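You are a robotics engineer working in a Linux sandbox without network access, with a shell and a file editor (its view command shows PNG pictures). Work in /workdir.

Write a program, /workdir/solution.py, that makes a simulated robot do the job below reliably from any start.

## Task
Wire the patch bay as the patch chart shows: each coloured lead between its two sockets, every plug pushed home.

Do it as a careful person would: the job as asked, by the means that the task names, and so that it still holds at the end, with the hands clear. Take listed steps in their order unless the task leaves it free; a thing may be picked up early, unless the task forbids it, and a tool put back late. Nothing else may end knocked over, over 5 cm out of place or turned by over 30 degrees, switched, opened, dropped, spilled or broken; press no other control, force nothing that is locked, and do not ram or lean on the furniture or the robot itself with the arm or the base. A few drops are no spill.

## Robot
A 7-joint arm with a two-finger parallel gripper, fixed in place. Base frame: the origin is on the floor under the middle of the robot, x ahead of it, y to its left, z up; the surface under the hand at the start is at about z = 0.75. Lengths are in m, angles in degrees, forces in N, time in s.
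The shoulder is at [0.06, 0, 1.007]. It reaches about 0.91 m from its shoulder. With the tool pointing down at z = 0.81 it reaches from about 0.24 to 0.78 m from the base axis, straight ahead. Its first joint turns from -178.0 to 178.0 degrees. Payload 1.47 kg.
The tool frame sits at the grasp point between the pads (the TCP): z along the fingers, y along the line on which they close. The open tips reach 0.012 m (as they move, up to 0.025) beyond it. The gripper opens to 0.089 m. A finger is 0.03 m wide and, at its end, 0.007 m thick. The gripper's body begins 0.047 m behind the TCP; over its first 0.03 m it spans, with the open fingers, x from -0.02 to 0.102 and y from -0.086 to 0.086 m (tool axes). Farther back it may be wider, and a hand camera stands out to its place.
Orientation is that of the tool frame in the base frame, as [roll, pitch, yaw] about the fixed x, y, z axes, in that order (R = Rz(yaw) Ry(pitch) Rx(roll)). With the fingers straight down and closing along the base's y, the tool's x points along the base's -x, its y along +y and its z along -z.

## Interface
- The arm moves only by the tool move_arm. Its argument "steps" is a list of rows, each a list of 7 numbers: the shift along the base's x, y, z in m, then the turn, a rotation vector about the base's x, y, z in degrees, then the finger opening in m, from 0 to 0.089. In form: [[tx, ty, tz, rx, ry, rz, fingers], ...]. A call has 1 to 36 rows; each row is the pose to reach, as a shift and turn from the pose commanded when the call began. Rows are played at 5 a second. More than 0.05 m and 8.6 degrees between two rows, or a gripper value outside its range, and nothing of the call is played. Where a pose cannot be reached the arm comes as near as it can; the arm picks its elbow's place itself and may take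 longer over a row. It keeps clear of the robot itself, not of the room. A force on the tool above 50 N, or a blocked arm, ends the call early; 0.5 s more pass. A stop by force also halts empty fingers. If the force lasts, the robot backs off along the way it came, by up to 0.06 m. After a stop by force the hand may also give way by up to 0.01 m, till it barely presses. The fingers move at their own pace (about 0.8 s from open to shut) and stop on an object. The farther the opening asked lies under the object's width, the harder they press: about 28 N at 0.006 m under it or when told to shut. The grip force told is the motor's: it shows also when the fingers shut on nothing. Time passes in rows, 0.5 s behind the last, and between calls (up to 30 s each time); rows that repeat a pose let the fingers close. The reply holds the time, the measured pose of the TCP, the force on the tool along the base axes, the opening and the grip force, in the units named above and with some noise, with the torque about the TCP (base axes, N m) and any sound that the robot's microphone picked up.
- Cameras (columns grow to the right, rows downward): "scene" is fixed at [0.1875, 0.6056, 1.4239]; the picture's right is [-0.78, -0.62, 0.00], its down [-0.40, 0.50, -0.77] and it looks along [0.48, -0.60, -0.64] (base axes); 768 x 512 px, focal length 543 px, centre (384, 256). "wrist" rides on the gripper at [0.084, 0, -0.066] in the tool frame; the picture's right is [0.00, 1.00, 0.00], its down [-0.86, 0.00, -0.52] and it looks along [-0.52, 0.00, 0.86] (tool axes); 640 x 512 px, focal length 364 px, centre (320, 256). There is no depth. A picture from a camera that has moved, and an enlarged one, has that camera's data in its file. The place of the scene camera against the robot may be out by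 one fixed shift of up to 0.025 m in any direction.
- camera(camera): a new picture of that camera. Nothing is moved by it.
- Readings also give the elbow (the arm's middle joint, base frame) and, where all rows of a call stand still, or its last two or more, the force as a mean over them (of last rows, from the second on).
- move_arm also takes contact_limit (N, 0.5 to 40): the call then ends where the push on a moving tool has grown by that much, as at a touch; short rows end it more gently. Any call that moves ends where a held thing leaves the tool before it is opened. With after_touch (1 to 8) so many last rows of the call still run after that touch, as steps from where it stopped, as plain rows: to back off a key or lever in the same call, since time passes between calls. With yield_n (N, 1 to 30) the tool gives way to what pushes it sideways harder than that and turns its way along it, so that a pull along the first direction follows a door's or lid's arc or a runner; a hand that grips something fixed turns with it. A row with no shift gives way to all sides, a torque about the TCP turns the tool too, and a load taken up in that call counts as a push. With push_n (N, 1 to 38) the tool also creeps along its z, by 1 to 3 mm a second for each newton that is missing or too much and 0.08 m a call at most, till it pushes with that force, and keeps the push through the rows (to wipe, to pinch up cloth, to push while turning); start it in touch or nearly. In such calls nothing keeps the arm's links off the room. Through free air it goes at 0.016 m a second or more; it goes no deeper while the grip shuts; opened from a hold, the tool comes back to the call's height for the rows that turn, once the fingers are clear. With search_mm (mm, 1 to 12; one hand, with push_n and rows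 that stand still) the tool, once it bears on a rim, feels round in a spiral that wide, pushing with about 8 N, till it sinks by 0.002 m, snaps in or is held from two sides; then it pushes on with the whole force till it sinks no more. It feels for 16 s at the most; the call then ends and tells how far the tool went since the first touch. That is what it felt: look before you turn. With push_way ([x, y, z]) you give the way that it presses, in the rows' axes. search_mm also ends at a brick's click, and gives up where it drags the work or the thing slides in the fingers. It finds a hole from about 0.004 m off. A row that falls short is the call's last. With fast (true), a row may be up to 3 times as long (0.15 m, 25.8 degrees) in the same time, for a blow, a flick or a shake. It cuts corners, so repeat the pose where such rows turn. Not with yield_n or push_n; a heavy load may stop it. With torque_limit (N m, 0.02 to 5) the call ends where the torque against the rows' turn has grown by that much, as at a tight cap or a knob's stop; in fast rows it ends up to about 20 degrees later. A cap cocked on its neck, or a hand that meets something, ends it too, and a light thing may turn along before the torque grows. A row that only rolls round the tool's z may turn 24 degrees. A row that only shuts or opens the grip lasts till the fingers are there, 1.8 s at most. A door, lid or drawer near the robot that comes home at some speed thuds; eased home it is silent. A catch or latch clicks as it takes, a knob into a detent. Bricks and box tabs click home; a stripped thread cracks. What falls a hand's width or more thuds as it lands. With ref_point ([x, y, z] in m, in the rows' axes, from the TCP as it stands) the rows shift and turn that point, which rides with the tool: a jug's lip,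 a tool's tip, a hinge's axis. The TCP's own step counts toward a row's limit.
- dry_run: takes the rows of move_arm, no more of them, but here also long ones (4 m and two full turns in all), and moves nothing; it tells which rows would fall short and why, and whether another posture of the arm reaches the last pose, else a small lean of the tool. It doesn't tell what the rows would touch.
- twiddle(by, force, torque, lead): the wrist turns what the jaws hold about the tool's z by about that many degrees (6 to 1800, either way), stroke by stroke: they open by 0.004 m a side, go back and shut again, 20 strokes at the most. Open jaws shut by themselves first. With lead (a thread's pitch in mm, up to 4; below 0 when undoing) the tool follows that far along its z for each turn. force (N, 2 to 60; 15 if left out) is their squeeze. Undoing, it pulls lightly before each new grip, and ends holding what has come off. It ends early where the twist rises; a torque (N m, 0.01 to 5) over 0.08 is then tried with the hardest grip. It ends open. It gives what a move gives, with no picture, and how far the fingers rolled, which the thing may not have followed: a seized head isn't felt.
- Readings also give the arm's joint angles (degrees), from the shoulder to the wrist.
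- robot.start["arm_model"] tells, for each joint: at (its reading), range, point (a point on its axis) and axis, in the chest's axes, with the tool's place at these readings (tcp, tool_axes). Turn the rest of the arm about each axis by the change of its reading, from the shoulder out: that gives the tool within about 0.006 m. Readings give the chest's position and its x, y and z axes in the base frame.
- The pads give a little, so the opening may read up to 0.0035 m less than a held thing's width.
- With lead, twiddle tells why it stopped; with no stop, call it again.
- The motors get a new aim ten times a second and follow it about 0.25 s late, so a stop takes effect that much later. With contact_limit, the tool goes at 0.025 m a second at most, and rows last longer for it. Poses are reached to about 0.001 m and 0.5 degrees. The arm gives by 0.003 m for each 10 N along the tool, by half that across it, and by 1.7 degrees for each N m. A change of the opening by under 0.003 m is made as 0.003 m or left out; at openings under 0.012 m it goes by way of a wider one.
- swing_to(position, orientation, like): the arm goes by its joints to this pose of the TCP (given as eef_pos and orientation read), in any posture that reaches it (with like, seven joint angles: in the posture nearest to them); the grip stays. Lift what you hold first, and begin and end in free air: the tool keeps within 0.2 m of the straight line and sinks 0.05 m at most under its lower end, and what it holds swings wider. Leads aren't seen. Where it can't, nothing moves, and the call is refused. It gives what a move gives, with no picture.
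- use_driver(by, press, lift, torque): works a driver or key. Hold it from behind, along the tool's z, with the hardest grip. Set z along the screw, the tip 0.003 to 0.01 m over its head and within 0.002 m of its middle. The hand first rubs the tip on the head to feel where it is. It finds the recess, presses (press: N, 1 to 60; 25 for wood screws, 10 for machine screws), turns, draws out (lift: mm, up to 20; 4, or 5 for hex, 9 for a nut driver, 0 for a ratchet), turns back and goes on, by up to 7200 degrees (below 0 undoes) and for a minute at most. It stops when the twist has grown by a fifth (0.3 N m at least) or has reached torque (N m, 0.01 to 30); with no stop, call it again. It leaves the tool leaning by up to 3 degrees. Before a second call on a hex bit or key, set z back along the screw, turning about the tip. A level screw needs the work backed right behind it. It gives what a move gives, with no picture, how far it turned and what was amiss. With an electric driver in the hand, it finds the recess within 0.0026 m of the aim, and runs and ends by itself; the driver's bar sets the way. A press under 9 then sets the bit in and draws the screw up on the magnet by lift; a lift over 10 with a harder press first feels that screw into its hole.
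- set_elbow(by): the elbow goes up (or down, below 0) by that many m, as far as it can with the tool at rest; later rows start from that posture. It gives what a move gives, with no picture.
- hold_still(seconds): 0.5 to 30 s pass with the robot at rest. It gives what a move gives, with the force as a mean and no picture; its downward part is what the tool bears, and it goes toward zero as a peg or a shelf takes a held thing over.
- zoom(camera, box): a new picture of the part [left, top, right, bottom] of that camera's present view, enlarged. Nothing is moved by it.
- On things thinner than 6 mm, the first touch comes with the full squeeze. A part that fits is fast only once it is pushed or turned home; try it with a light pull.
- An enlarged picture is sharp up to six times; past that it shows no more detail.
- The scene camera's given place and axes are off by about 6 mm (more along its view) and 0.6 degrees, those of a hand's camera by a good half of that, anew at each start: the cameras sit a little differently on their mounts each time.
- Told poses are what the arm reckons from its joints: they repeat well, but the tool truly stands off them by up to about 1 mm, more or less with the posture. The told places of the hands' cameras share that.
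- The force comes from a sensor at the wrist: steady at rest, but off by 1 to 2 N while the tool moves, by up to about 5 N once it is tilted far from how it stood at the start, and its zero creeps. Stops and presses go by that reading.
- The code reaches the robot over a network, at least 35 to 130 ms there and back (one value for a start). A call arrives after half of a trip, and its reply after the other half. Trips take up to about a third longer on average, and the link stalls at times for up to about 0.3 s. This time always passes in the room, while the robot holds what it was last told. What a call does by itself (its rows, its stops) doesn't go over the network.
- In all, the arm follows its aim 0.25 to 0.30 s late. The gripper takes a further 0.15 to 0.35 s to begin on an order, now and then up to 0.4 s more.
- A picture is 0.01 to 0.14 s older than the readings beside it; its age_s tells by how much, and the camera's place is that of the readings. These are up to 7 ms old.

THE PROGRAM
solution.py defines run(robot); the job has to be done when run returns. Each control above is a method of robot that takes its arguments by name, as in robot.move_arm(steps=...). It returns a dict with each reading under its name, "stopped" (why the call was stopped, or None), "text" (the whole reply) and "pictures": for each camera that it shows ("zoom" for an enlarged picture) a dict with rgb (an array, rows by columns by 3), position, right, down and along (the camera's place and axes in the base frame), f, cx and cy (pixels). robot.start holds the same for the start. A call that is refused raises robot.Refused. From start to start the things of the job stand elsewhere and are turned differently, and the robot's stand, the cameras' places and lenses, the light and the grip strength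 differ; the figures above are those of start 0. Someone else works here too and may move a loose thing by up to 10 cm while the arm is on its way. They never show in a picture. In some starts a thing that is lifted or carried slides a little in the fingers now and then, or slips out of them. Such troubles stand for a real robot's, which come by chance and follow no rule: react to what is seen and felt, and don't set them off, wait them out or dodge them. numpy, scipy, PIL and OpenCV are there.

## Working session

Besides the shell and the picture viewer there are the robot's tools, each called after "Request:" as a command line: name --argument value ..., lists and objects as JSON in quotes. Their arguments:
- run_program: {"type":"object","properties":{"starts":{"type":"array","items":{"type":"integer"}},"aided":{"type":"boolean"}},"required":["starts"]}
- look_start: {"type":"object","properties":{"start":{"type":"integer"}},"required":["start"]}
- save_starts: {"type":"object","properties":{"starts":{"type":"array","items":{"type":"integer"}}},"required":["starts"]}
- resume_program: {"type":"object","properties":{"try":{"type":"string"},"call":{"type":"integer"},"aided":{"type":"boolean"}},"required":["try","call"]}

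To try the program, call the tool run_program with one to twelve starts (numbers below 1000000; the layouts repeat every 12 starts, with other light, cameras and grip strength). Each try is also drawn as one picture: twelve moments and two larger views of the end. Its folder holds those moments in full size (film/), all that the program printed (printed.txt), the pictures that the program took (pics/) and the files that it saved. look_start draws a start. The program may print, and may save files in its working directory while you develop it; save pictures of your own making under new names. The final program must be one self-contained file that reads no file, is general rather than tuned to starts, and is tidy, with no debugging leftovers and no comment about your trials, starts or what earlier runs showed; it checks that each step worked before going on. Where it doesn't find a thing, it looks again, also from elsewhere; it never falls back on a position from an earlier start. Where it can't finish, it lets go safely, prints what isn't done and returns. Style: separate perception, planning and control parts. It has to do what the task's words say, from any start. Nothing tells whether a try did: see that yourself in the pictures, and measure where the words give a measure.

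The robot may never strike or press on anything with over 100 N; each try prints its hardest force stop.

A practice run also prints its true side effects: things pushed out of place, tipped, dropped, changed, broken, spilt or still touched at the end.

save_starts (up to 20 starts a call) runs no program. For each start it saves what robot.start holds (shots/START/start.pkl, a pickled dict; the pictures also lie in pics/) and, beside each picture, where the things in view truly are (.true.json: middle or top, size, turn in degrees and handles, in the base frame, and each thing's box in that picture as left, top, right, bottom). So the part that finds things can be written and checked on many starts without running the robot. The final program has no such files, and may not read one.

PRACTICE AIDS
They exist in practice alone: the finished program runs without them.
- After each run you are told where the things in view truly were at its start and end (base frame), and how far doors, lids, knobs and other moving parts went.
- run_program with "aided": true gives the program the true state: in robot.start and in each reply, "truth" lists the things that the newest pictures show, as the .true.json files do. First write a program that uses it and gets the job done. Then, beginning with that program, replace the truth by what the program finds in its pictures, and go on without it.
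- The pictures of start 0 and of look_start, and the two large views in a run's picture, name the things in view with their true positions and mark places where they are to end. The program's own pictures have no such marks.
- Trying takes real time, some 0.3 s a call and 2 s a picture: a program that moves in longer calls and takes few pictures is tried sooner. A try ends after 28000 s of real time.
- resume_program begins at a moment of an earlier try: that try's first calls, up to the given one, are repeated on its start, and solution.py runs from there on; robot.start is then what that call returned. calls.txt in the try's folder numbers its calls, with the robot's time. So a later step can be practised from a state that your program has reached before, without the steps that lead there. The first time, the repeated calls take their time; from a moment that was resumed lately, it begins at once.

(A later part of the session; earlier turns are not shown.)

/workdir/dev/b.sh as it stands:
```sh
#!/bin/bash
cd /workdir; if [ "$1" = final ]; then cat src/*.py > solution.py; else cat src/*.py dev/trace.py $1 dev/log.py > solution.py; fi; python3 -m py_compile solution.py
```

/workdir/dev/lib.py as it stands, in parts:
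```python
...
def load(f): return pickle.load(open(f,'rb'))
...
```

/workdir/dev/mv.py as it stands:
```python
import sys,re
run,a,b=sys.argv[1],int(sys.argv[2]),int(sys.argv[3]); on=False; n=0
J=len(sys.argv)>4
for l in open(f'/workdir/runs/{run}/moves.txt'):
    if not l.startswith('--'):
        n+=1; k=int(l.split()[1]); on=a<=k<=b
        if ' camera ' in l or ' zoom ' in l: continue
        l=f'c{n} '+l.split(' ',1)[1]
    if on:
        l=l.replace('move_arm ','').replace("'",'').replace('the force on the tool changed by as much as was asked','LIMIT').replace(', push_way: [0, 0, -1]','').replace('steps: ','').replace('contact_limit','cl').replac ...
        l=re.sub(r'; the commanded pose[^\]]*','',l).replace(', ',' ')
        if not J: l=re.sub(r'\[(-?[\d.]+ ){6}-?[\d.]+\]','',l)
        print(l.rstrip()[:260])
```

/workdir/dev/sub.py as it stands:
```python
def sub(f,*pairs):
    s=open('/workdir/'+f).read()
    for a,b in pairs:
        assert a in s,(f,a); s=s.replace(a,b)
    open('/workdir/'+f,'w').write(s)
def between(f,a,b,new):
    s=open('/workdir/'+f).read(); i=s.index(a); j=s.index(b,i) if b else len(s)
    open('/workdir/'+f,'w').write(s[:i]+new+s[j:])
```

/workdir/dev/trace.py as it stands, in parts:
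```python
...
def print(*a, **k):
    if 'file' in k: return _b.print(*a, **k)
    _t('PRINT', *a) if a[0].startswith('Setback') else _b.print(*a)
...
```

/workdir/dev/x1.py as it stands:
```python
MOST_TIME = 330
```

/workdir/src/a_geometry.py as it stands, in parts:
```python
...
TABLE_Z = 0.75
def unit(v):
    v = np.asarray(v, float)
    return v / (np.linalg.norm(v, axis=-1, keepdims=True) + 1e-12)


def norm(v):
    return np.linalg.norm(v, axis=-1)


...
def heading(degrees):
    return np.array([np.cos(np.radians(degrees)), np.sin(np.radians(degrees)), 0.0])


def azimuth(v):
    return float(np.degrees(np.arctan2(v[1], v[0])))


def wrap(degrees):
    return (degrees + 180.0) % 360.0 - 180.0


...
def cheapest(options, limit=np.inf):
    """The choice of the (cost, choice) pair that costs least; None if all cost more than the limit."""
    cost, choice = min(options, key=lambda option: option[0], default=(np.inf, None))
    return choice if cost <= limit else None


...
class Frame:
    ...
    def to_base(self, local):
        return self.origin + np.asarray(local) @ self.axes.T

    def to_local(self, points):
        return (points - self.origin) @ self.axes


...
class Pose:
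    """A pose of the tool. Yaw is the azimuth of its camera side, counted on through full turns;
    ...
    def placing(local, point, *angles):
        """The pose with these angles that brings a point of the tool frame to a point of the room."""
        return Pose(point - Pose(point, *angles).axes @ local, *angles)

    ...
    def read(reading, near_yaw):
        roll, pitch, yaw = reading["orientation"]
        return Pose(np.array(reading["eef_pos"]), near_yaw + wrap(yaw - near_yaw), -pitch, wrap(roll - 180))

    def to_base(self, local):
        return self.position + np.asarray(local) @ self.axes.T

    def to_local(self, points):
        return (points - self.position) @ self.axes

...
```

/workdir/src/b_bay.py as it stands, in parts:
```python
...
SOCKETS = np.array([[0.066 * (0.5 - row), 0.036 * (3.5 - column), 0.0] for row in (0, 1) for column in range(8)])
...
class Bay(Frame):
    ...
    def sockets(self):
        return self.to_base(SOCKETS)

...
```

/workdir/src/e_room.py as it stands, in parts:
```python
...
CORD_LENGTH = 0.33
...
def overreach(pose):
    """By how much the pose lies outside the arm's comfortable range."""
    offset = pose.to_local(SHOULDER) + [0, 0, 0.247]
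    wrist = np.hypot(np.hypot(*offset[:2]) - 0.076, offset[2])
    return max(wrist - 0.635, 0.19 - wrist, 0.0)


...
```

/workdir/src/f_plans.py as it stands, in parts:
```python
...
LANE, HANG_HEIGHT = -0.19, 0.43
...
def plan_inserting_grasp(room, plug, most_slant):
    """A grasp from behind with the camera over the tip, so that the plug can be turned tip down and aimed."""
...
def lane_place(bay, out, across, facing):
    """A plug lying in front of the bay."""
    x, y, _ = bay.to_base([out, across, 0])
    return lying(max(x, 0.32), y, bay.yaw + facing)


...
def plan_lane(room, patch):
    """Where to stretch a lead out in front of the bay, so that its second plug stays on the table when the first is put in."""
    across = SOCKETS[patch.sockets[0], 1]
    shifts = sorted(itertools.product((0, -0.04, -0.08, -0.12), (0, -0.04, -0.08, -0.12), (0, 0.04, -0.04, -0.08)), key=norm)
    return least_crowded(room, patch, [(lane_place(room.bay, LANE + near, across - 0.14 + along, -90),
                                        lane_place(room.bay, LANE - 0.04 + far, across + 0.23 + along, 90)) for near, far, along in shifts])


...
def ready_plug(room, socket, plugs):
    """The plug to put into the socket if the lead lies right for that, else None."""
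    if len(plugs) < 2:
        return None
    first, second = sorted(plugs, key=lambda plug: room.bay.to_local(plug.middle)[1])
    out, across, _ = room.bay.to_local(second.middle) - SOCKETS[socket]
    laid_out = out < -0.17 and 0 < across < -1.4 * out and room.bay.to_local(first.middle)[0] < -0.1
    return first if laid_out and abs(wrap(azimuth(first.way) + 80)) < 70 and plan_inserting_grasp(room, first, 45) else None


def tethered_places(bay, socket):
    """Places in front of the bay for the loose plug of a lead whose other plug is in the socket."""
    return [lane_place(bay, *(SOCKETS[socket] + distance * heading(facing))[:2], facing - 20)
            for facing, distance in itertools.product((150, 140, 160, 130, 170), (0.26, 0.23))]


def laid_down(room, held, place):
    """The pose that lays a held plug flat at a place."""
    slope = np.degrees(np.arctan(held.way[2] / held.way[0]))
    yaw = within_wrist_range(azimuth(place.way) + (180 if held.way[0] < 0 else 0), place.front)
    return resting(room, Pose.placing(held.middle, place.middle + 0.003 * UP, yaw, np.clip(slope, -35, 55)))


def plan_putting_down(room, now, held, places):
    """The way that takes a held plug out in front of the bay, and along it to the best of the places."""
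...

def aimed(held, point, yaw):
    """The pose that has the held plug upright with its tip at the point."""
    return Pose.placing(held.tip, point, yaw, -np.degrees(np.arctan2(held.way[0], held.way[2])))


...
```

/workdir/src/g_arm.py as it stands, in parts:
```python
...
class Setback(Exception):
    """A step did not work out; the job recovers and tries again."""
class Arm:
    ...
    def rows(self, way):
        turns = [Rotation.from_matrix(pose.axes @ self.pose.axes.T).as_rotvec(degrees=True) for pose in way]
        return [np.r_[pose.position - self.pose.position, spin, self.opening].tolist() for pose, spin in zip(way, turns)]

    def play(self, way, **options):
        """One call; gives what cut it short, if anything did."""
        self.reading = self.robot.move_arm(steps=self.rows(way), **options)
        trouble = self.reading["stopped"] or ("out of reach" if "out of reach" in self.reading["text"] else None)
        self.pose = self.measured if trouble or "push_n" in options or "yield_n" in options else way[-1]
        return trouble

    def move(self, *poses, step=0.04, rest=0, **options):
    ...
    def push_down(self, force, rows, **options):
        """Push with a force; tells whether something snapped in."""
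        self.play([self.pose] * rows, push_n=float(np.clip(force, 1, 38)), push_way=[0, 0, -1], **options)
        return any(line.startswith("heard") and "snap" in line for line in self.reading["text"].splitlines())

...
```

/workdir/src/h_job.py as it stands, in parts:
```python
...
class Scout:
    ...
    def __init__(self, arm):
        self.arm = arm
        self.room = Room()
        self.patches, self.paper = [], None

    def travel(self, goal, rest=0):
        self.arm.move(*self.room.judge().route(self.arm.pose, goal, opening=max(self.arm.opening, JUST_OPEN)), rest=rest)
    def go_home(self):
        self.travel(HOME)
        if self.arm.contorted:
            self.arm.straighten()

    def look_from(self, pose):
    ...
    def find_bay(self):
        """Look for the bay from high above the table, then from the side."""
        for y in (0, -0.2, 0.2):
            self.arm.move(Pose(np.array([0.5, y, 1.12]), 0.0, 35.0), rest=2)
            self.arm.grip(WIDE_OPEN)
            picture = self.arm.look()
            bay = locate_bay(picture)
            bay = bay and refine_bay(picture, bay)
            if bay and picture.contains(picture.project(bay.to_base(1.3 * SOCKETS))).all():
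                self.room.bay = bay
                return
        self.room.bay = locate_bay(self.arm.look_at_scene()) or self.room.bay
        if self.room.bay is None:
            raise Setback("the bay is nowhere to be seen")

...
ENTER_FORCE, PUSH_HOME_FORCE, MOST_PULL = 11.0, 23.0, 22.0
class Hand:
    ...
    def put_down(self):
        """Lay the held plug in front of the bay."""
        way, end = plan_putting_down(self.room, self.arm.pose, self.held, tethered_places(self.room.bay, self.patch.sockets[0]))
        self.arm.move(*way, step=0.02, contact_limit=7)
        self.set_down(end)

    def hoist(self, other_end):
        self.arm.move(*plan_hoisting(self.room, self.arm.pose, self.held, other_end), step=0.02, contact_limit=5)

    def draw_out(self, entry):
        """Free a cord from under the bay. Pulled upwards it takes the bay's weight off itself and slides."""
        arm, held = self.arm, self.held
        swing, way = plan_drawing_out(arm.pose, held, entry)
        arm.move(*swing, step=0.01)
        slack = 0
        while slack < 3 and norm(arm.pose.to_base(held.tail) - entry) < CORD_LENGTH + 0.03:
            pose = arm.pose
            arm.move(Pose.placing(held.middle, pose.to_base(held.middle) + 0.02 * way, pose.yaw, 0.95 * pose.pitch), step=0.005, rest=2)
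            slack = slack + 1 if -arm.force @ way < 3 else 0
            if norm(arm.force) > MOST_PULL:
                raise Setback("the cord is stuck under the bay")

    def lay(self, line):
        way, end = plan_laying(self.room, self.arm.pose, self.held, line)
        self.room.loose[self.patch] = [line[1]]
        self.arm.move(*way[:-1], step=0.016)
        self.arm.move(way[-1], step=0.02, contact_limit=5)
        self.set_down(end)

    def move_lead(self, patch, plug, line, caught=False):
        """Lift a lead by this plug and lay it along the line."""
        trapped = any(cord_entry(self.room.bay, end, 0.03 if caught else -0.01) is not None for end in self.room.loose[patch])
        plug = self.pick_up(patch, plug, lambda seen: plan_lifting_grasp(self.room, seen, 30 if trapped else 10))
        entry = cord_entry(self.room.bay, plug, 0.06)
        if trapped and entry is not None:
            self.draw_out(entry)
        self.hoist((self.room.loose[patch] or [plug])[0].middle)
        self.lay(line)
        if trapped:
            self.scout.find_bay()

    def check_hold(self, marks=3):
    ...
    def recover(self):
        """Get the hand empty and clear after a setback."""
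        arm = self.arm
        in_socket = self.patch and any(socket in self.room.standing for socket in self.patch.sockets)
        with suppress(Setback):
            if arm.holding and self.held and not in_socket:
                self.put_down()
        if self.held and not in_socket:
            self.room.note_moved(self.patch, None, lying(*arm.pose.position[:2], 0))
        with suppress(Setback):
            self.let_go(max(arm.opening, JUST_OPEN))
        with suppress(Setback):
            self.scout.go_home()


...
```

View /workdir/tmp/v.png

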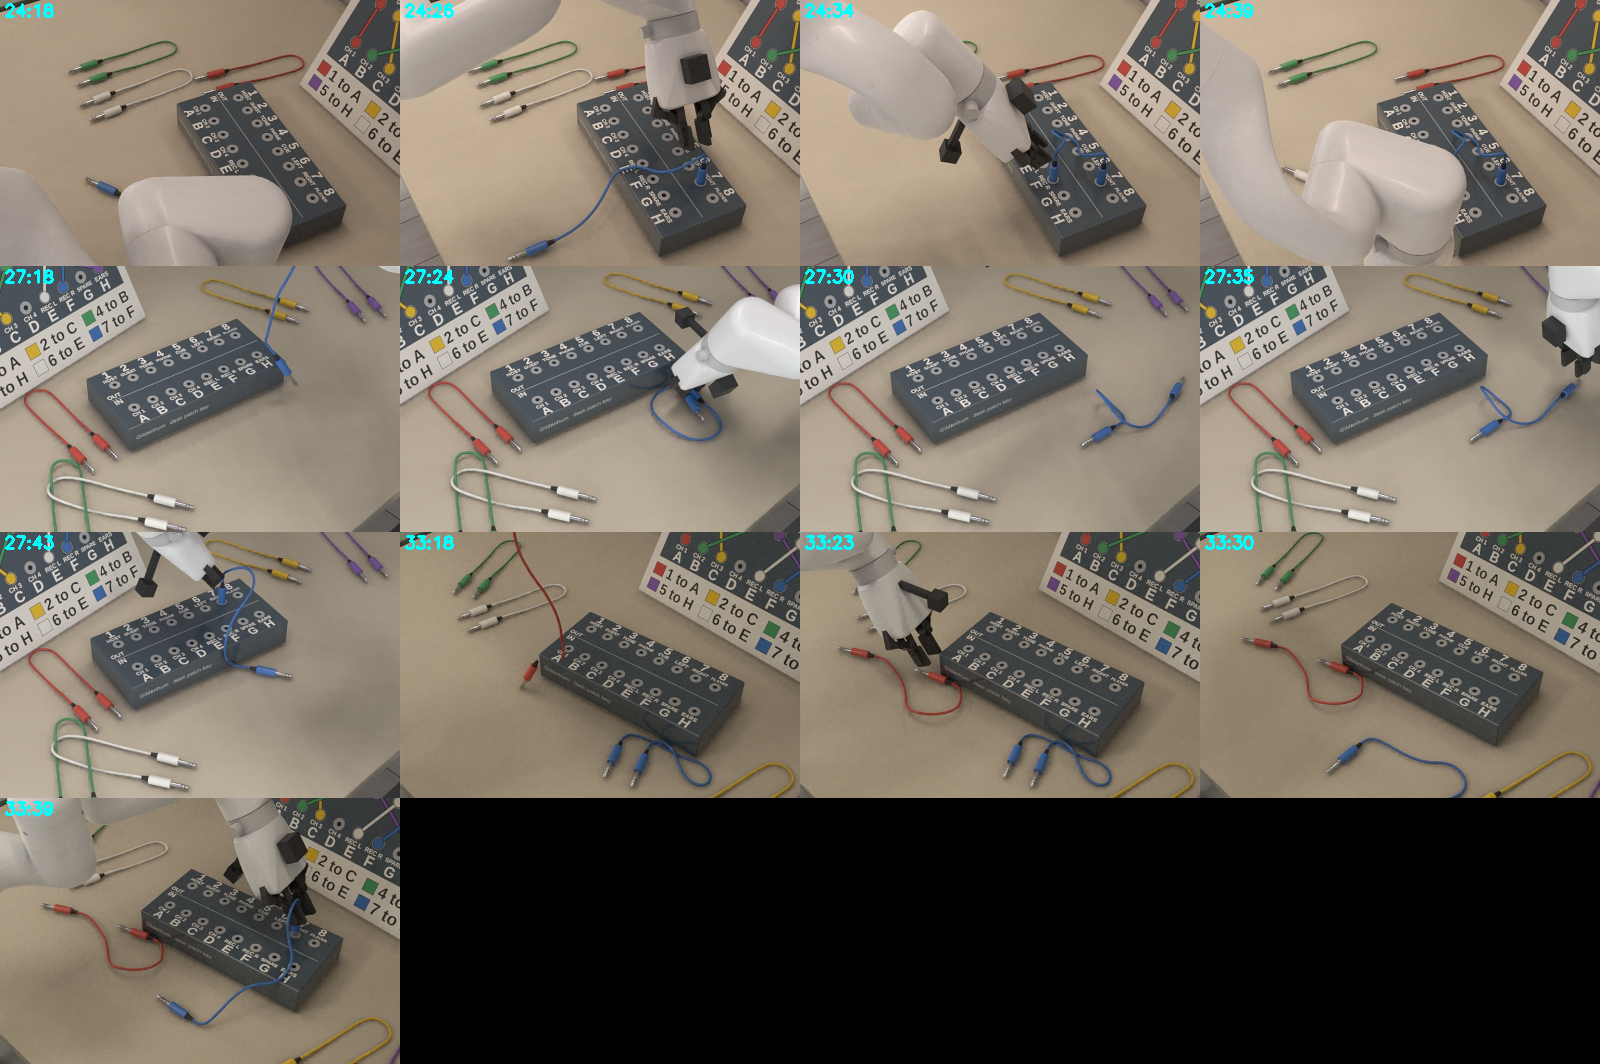

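```bash
cd /workdir && python3 dev/mv.py 018_start33 30 36 j | cut -c1-200; echo; python3 dev/mv.py 018_start24 18 31 j | grep -v "^--" | cut -c1-170; python3 -c "
import pickle,glob
d=pickle.load(open(sorted(glob.glob('shots/*/start.pkl'))[0],'rb')); print(d['arm_model'])"
```

```text
c113 30 {2} [0.4396 -0.0001 1.0802] [179.9 -20.1 0.1] [0.1 -0.3 -0.1] 0.0888 [98.5 68.0 -135.9 131.4 56.8 90.9 -46.8]
-- straighten
c114 30 swing_to {position: [0.44 -0.0 1.08] orientation: [179.9 -20.1 0.1] like: [0 -20 0 115 0 60 0]} [0.4396 -0.0 1.0806] [-180.0 -20.0 0.2] [0.0 0.1 0.2] 0.0888 [20.9 -37.2 -15.8 136.2 -13.4 60.3 
c115 30 {9} [0.2648 -0.2051 1.0412] [179.9 -24.9 0.0] [0.1 0.1 0.2] 0.0888 [0.4 -72.8 -38.5 150.0 -29.1 72.9 -18.5] [mf: [-0.46 -0.27 -0.08]]
--    find -> [P([ 0.3561 -0.1801  0.7561] az-178 dr0 [1.07]) P([ 0.358  -0.4087  0.7561] az-79 dr-0 [1.])]
-- insert blue 6 P([ 0.358  -0.4087  0.7561] az-79 dr-0 [1.])
c117 31 {3} [0.265 -0.2049 1.0412] [179.9 -24.9 0.0] [0.2 0.1 0.3] 0.026 [0.5 -72.7 -38.5 150.0 -29.1 72.9 -18.4] [mf: [0.05 0.12 0.2]]
c118 31 {19} [0.3666 -0.2906 0.8308] [-180.0 -55.2 -79.1] [0.3 0.7 0.0] 0.026 [-53.0 0.3 23.3 153.8 -110.3 41.8 149.9]
c120 32 {3} [0.3061 -0.302 0.8309] [-180.0 -55.2 -79.1] [0.3 0.7 -0.1] 0.026 [-56.6 -7.0 17.8 161.1 -121.6 36.6 154.9]
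c122 33 {3} [0.3462 -0.3446 0.7988] [-180.0 -56.1 -79.8] [0.4 0.8 -0.1] 0.026 [-56.3 10.0 17.2 149.6 -125.3 44.1 157.4]
c124 34 {17 cl: 5} [0.3518 -0.3778 0.7771] [-180.0 -56.1 -79.8] [0.4 0.6 -0.2] 0.026 [-60.5 17.9 17.6 143.8 -130.8 45.6 158.3]
c125 34 {3} [0.3523 -0.3768 0.7771] [-180.0 -56.1 -79.8] [0.3 0.8 0.1] 0.0137 [-60.4 17.9 17.7 143.8 -130.6 45.7 158.3] [mf: [0.36 0.69 0.04]]
c126 34 {36 cl: 7} [0.4305 -0.2647 0.8959] [179.9 35.2 96.7] [0.1 0.5 -0.2] 0.0137 [41.6 43.8 -82.8 114.3 -153.5 -36.6 35.9]
c127 34 {17 cl: 7} [0.6397 -0.2341 0.8803] [179.6 35.2 96.8] [0.1 0.6 -0.2] 0.0137 [1.3 78.9 -78.2 25.7 -135.8 -76.8 61.4]
--    refine_bay -> F([ 0.5992 -0.1704  0.8048] 7.2)
--    held 3 [-1.2  0.  -0. ] 0.9
c130 36 {6 cl: 8} [0.64 -0.2338 0.8697] [179.7 34.2 96.8] [0.3 0.5 -0.2] 0.0137 [0.7 79.7 -78.2 25.3 -134.6 -76.7 61.4] [mf: [0.29 0.56 -0.18]]
c131 36 {3 push_n: 10.82 search_mm: 4} [0.6399 -0.2338 0.8474] [179.9 35.3 97.0] [0.2 0.5 0.3] 0.0137 [6.4 80.0 -76.6 35.9 -136.5 -70.8 59.7] [mf: [-0.36 0.7 3.52] the tool went since the first touch:

c52 18 {11} [0.4398 0.0007 1.0797] [-179.9 -19.9 -0.1] [0.0 -0.2 0.0] 0.0255 [19.4 -36.8 -14.7 136.3 -12.4 60.1 10.5]
c53 18 {6} [0.3238 -0.0728 1.0407] [-179.7 -25.0 0.0] [0.3 0.0 -0.1] 0.0255 [9.1 -69.6 -20.6 157.6 -19.6 65.7 1.5] [mf: [-0.32 -0.51 -0.2]]
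c54 18 {3} [0.3239 -0.0727 1.0408] [-179.7 -25.0 0.0] [0.2 0.0 -0.1] 0.0889 [9.1 -69.6 -20.6 157.6 -19.6 65.7 1.5] [mf: [0.33 0.0 -0.06]]
c56 19 {3} [0.3239 -0.0727 1.0408] [-179.7 -25.0 0.0] [0.3 0.1 0.1] 0.026 [9.1 -69.6 -20.6 157.6 -19.6 65.7 1.5] [mf: [0.31 0.02 -0.05]]
c57 19 {16} [0.4717 -0.1838 0.8368] [-180.0 -51.5 -110.4] [0.6 -0.1 -0.4] 0.026 [-44.3 29.0 46.2 120.2 -66.6 84.5 149.3]
c59 20 {3} [0.4144 -0.1629 0.8365] [-180.0 -51.6 -110.3] [0.2 -0.1 -0.4] 0.026 [-49.8 19.8 51.7 132.7 -62.5 79.9 152.4]
c61 21 {3} [0.4263 -0.2183 0.8009] [-179.9 -53.3 -110.8] [0.0 0.0 -0.5] 0.026 [-48.5 28.4 43.3 128.4 -72.3 79.4 153.9]
c63 22 {16 cl: 5} [0.4149 -0.2474 0.7779] [-179.9 -53.3 -110.8] [0.1 0.2 -0.2] 0.026 [-51.3 31.2 41.0 129.1 -77.9 77.1 155.3]
c64 22 {3} [0.4149 -0.2473 0.778] [-179.9 -53.3 -110.8] [0.2 0.0 0.0] 0.0141 [-51.3 31.2 41.0 129.2 -77.9 77.1 155.3] [mf: [0.17 0.03 -0.11]]
c65 22 {36 cl: 7} [0.4432 -0.1553 0.8973] [-179.5 35.2 83.4] [0.1 -0.3 -0.5] 0.0141 [-37.7 -4.3 31.0 137.8 -41.9 54.6 -62.4]
c66 22 {19 cl: 7} [0.6491 -0.1245 0.8809] [-179.7 35.1 83.4] [0.0 -0.1 -0.1] 0.0136 [-22.6 37.5 30.6 87.7 -54.5 76.8 -57.5]
c69 24 {6 cl: 8} [0.649 -0.1275 0.8721] [-179.9 34.7 83.2] [0.3 0.0 -0.2] 0.0136 [-23.1 37.9 30.3 88.4 -54.7 75.3 -57.1] [mf: [0.23 0.04 -0.22]]
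c70 24 {3 push_n: 10.78 search_mm: 4} [0.649 -0.1273 0.8511] [-179.7 35.1 82.4] [0.0 0.1 -0.1] 0.0136 [-21.9 40.1 29.0 88.1 -55.5 74.7 -55.1] [mf: [-1.26 0.43 3.65] the t
c72 25 {3} [0.649 -0.1273 0.8511] [-179.7 35.2 82.4] [0.2 0.1 -0.3] 0.0205 [-21.9 40.1 28.9 88.0 -55.5 74.7 -55.1] [mf: [0.17 0.07 -0.23]]
c73 25 {8 cl: 7} [0.6474 -0.1451 0.8527] [-179.7 35.2 82.4] [0.2 -0.1 0.0] 0.0205 [-23.4 39.5 28.4 88.6 -55.6 73.5 -56.4]
c74 25 {3} [0.6473 -0.1451 0.8527] [-179.7 35.2 82.5] [0.0 -0.2 0.1] 0.0205 [-23.4 39.5 28.4 88.6 -55.6 73.5 -56.4] [mf: [0.05 -0.21 0.06]]
c75 25 {3} [0.6469 -0.1452 0.8527] [-179.6 35.2 82.5] [-1.5 -0.2 0.4] 0.0136 [-23.4 39.5 28.4 88.6 -55.6 73.6 -56.4] [mf: [-0.91 -0.15 0.4]]
c76 25 {14 push_n: 23.06 yield_n: 1} [0.6461 -0.1451 0.8406] [179.5 35.3 82.3] [-0.1 -0.4 22.4] 0.0136 [-23.2 39.8 27.7 90.1 -56.7 71.5 -54.8] [mf: [-2.21 0.03 17.0] hear
c77 25 {6 push_n: 1.06 yield_n: 1} [0.6459 -0.1452 0.8407] [179.3 35.2 82.0] [0.3 0.1 3.5] 0.0136 [-23.2 39.6 27.5 90.4 -56.5 71.2 -54.7] [mf: [3.39 -0.73 5.8]]
c78 25 {3} [0.6443 -0.1455 0.8384] [179.8 35.0 82.3] [0.2 -0.2 0.2] 0.0205 [-23.4 39.7 27.5 90.5 -56.2 71.2 -55.0] [mf: [0.52 -0.18 0.79]]
c79 25 {7 cl: 8} [0.6482 -0.111 0.8875] [179.8 35.0 82.4] [-0.1 -0.4 -0.3] 0.0205 [-20.4 36.5 29.2 87.6 -52.7 77.3 -56.7]
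c81 26 {15} [0.35 0.0085 1.0366] [-179.9 -24.9 0.2] [0.1 -0.2 -0.2] 0.0205 [-19.9 -63.9 15.4 157.6 20.8 61.6 -16.3] [mf: [-0.41 0.05 -0.01]]
c82 26 {3} [0.3501 0.0084 1.0367] [-179.9 -24.9 0.2] [0.1 -0.2 -0.1] 0.0889 [-19.9 -63.8 15.4 157.6 20.8 61.6 -16.3] [mf: [0.09 -0.1 -0.08]]
c84 27 {3} [0.3501 0.0084 1.0367] [-179.9 -24.9 0.2] [0.1 -0.2 -0.1] 0.026 [-19.9 -63.8 15.4 157.6 20.8 61.6 -16.3] [mf: [0.1 -0.13 -0.08]]
c85 27 {23} [0.4567 -0.1401 0.8453] [180.0 -44.2 169.8] [-0.3 0.0 0.1] 0.026 [-37.4 38.9 26.8 89.7 -15.9 100.2 -175.2]
c87 28 {3} [0.4679 -0.0812 0.8454] [-179.9 -44.2 169.8] [-0.1 -0.3 0.1] 0.026 [-33.4 38.8 28.9 90.8 -12.7 99.4 -169.6]
c89 29 {3} [0.4182 -0.1009 0.8027] [179.9 -47.5 171.2] [-0.1 -0.2 0.0] 0.026 [-36.9 37.9 27.5 101.3 -15.1 93.4 -172.3]
c91 30 {16 cl: 5} [0.3916 -0.0968 0.7787] [179.9 -47.5 171.2] [-0.1 -0.2 0.1] 0.026 [-38.3 36.5 27.3 108.7 -15.6 87.5 -172.0] ["stopped in row 16: LIMIT]
c92 30 {3} [0.3917 -0.0968 0.7787] [179.9 -47.5 171.2] [-0.1 -0.1 0.2] 0.0141 [-38.3 36.5 27.4 108.7 -15.6 87.5 -172.0] [mf: [-0.09 -0.22 0.27]]
c93 30 {33 cl: 7} [0.5684 -0.0958 0.8806] [179.9 35.1 158.2] [0.1 -0.1 0.0] 0.0141 [-131.6 -8.1 118.1 143.7 -26.8 -2.5 -142.2]
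{'at': [76.29, -46.84, -43.2, 120.79, -30.25, 96.11, -140.07], 'range': [[-175.0, 175.0], [-116.0, 118.0], [-175.0, 175.0], [-3.0, 181.0], [-175.0, 175.0], [-95.0, 178.0], [-175.0, 175.0]], 'point': [[0.06, 0.0, 0.0], [0.06, 0.0, 0.0], [0.0093, -0.2076, 0.2004], [0.0505, -0.1907, 0.2283], [0.3308, -0.0061, 0.3315], [0.3308, -0.0061, 0.3315], [0.3891, 0.0426, 0.2345]], 'axis': [[0.0, 0.0, 1.0], [-0.9715, 0.2371, 0.0], [-0.1729, -0.7087, 0.684], [-0.5971, 0.6277, 0.4994], [0.7614, 0.6395, 0.1066], [-0.643, 0.7659, -0.0018], [0.0012, -0.0013, -1.0]], 'slides': [False, False, False, False, False, False, False], 'tcp': [0.3893, 0.0424, 0.0847], 'tool_axes': [[-1.0, -0.0014, -0.0012], [-0.0014, 1.0, -0.0013], [0.0012, -0.0013, -1.0]]}
```

```bash
cd /workdir && cat > tmp/p.py <<'EOF'
exec(open('/workdir/dev/sub.py').read())
sub('src/f_plans.py',
('''    across = SOCKETS[patch.sockets[0], 1]
    shifts''','''    across = max(SOCKETS[patch.sockets[0], 1], -0.15 - room.bay.to_base([LANE, 0, 0])[1])
    shifts'''),
('across - 0.14 + along, -90)','across - 0.14 + along, -100 - room.bay.yaw)'),
('''    laid_out = out < -0.17 and 0 < across < -1.4 * out and room.bay.to_local(first.middle)[0] < -0.1
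    return first if laid_out and abs(wrap(azimuth(first.way) + 80)) < 70 and plan_inserting_grasp(room, first, 45) else None''',
'''    laid_out = out < -0.17 and 0 < across < -1.4 * out and room.bay.to_local(first.middle)[0] < -0.1
    suits_wrist = -150 < wrap(azimuth(first.way) - azimuth(first.middle)) < -40
    return first if laid_out and suits_wrist and plan_inserting_grasp(room, first, 45) else None'''),
('''def laid_down(''','''def trailing_places(bay, point):
    """Places in front of the bay for a plug that comes from the point with its lead trailing."""
    across = bay.to_local(point)[1]
    side = -1 if point[1] > -0.05 else 1
    return [lane_place(bay, out, across + side * distance, side * 100) for distance in (0.28, 0.22) for out in (LANE, LANE - 0.06)]


def laid_down('''),
('''def aimed(''','''def pulled_on(pose, held, way):
    """The next pose in pulling a cord; at the end of the arm's reach the pull goes on towards the robot."""
    ways = [way, unit(way - heading(azimuth(pose.position))), -heading(azimuth(pose.position))]
    poses = [Pose.placing(held.middle, pose.to_base(held.middle) + 0.02 * way, pose.yaw, 0.95 * pose.pitch) for way in ways]
    return cheapest([(overreach(pose), pose) for pose in poses])


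def aimed('''))
sub('src/g_arm.py',
('''        self.reading = self.robot.move_arm(steps=self.rows(way), **options)
''','''        try:
            self.reading = self.robot.move_arm(steps=self.rows(way), **options)
        except self.robot.Refused as refusal:
            raise Setback(f"a move was refused ({refusal})") from refusal
'''),
('''        self.play([self.pose] * rows, push_n=float(np.clip(force, 1, 38)), push_way=[0, 0, -1], **options)
''','''        if self.play([self.pose] * rows, push_n=float(np.clip(force, 1, 38)), push_way=[0, 0, -1], **options) == "out of reach":
            raise Setback("out of reach")
'''))
sub('src/h_job.py',
('''        way, end = plan_putting_down(self.room, self.arm.pose, self.held, tethered_places(self.room.bay, self.patch.sockets[0]))
''','''        room, now = self.room, self.arm.pose
        anchors = [socket for socket in self.patch.sockets if socket in room.filled]
        places = tethered_places(room.bay, anchors[0]) if anchors else trailing_places(room.bay, now.position)
        way, end = plan_putting_down(room, now, self.held, places)
'''),
('''        while slack < 3 and norm(arm.pose.to_base(held.tail) - entry) < CORD_LENGTH + 0.03:
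            pose = arm.pose
            arm.move(Pose.placing(held.middle, pose.to_base(held.middle) + 0.02 * way, pose.yaw, 0.95 * pose.pitch), step=0.005, rest=2)
            slack = slack + 1 if -arm.force @ way < 3 else 0
            if norm(arm.force) > MOST_PULL:
''','''        while slack < 2 or arm.pose.to_base(held.tail)[2] < TABLE_Z + HANG_HEIGHT - 0.05:
            arm.move(pulled_on(arm.pose, held, way), step=0.005, rest=2)
            slack = slack + 1 if -arm.force @ way < 3 else 0
            if norm(arm.force) > MOST_PULL or norm(arm.pose.to_base(held.tail) - entry) > CORD_LENGTH + 0.25:
'''),
('''            self.draw_out(entry)
        self.hoist((self.room.loose[patch] or [plug])[0].middle)
        self.lay(line)
        if trapped:
            self.scout.find_bay()
''','''            self.scout.bay_disturbed = True
            self.draw_out(entry)
        else:
            self.hoist((self.room.loose[patch] or [plug])[0].middle)
        self.lay(line)
'''),
('''        self.patches, self.paper = [], None
''','''        self.patches, self.paper = [], None
        self.bay_disturbed = False
'''),
('''        """Look for the bay from high above the table, then from the side."""
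''','''        """Look for the bay from high above the table, then from the side."""
        self.bay_disturbed = False
'''),
('''        if self.arm.contorted:
            self.go_home()
        picture''','''        if self.arm.contorted or self.bay_disturbed:
            self.go_home()
        if self.bay_disturbed:
            self.find_bay()
        picture'''),
('''        """Get the hand empty and clear after a setback."""
        arm = self.arm
''','''        """Get the hand empty and clear after a setback."""
        arm = self.arm
        self.scout.bay_disturbed = True
'''))
EOF
python3 tmp/p.py && echo "MOST_TIME = 1900" > dev/x1.py && dev/b.sh dev/x1.py
```

```text
(no output)
```

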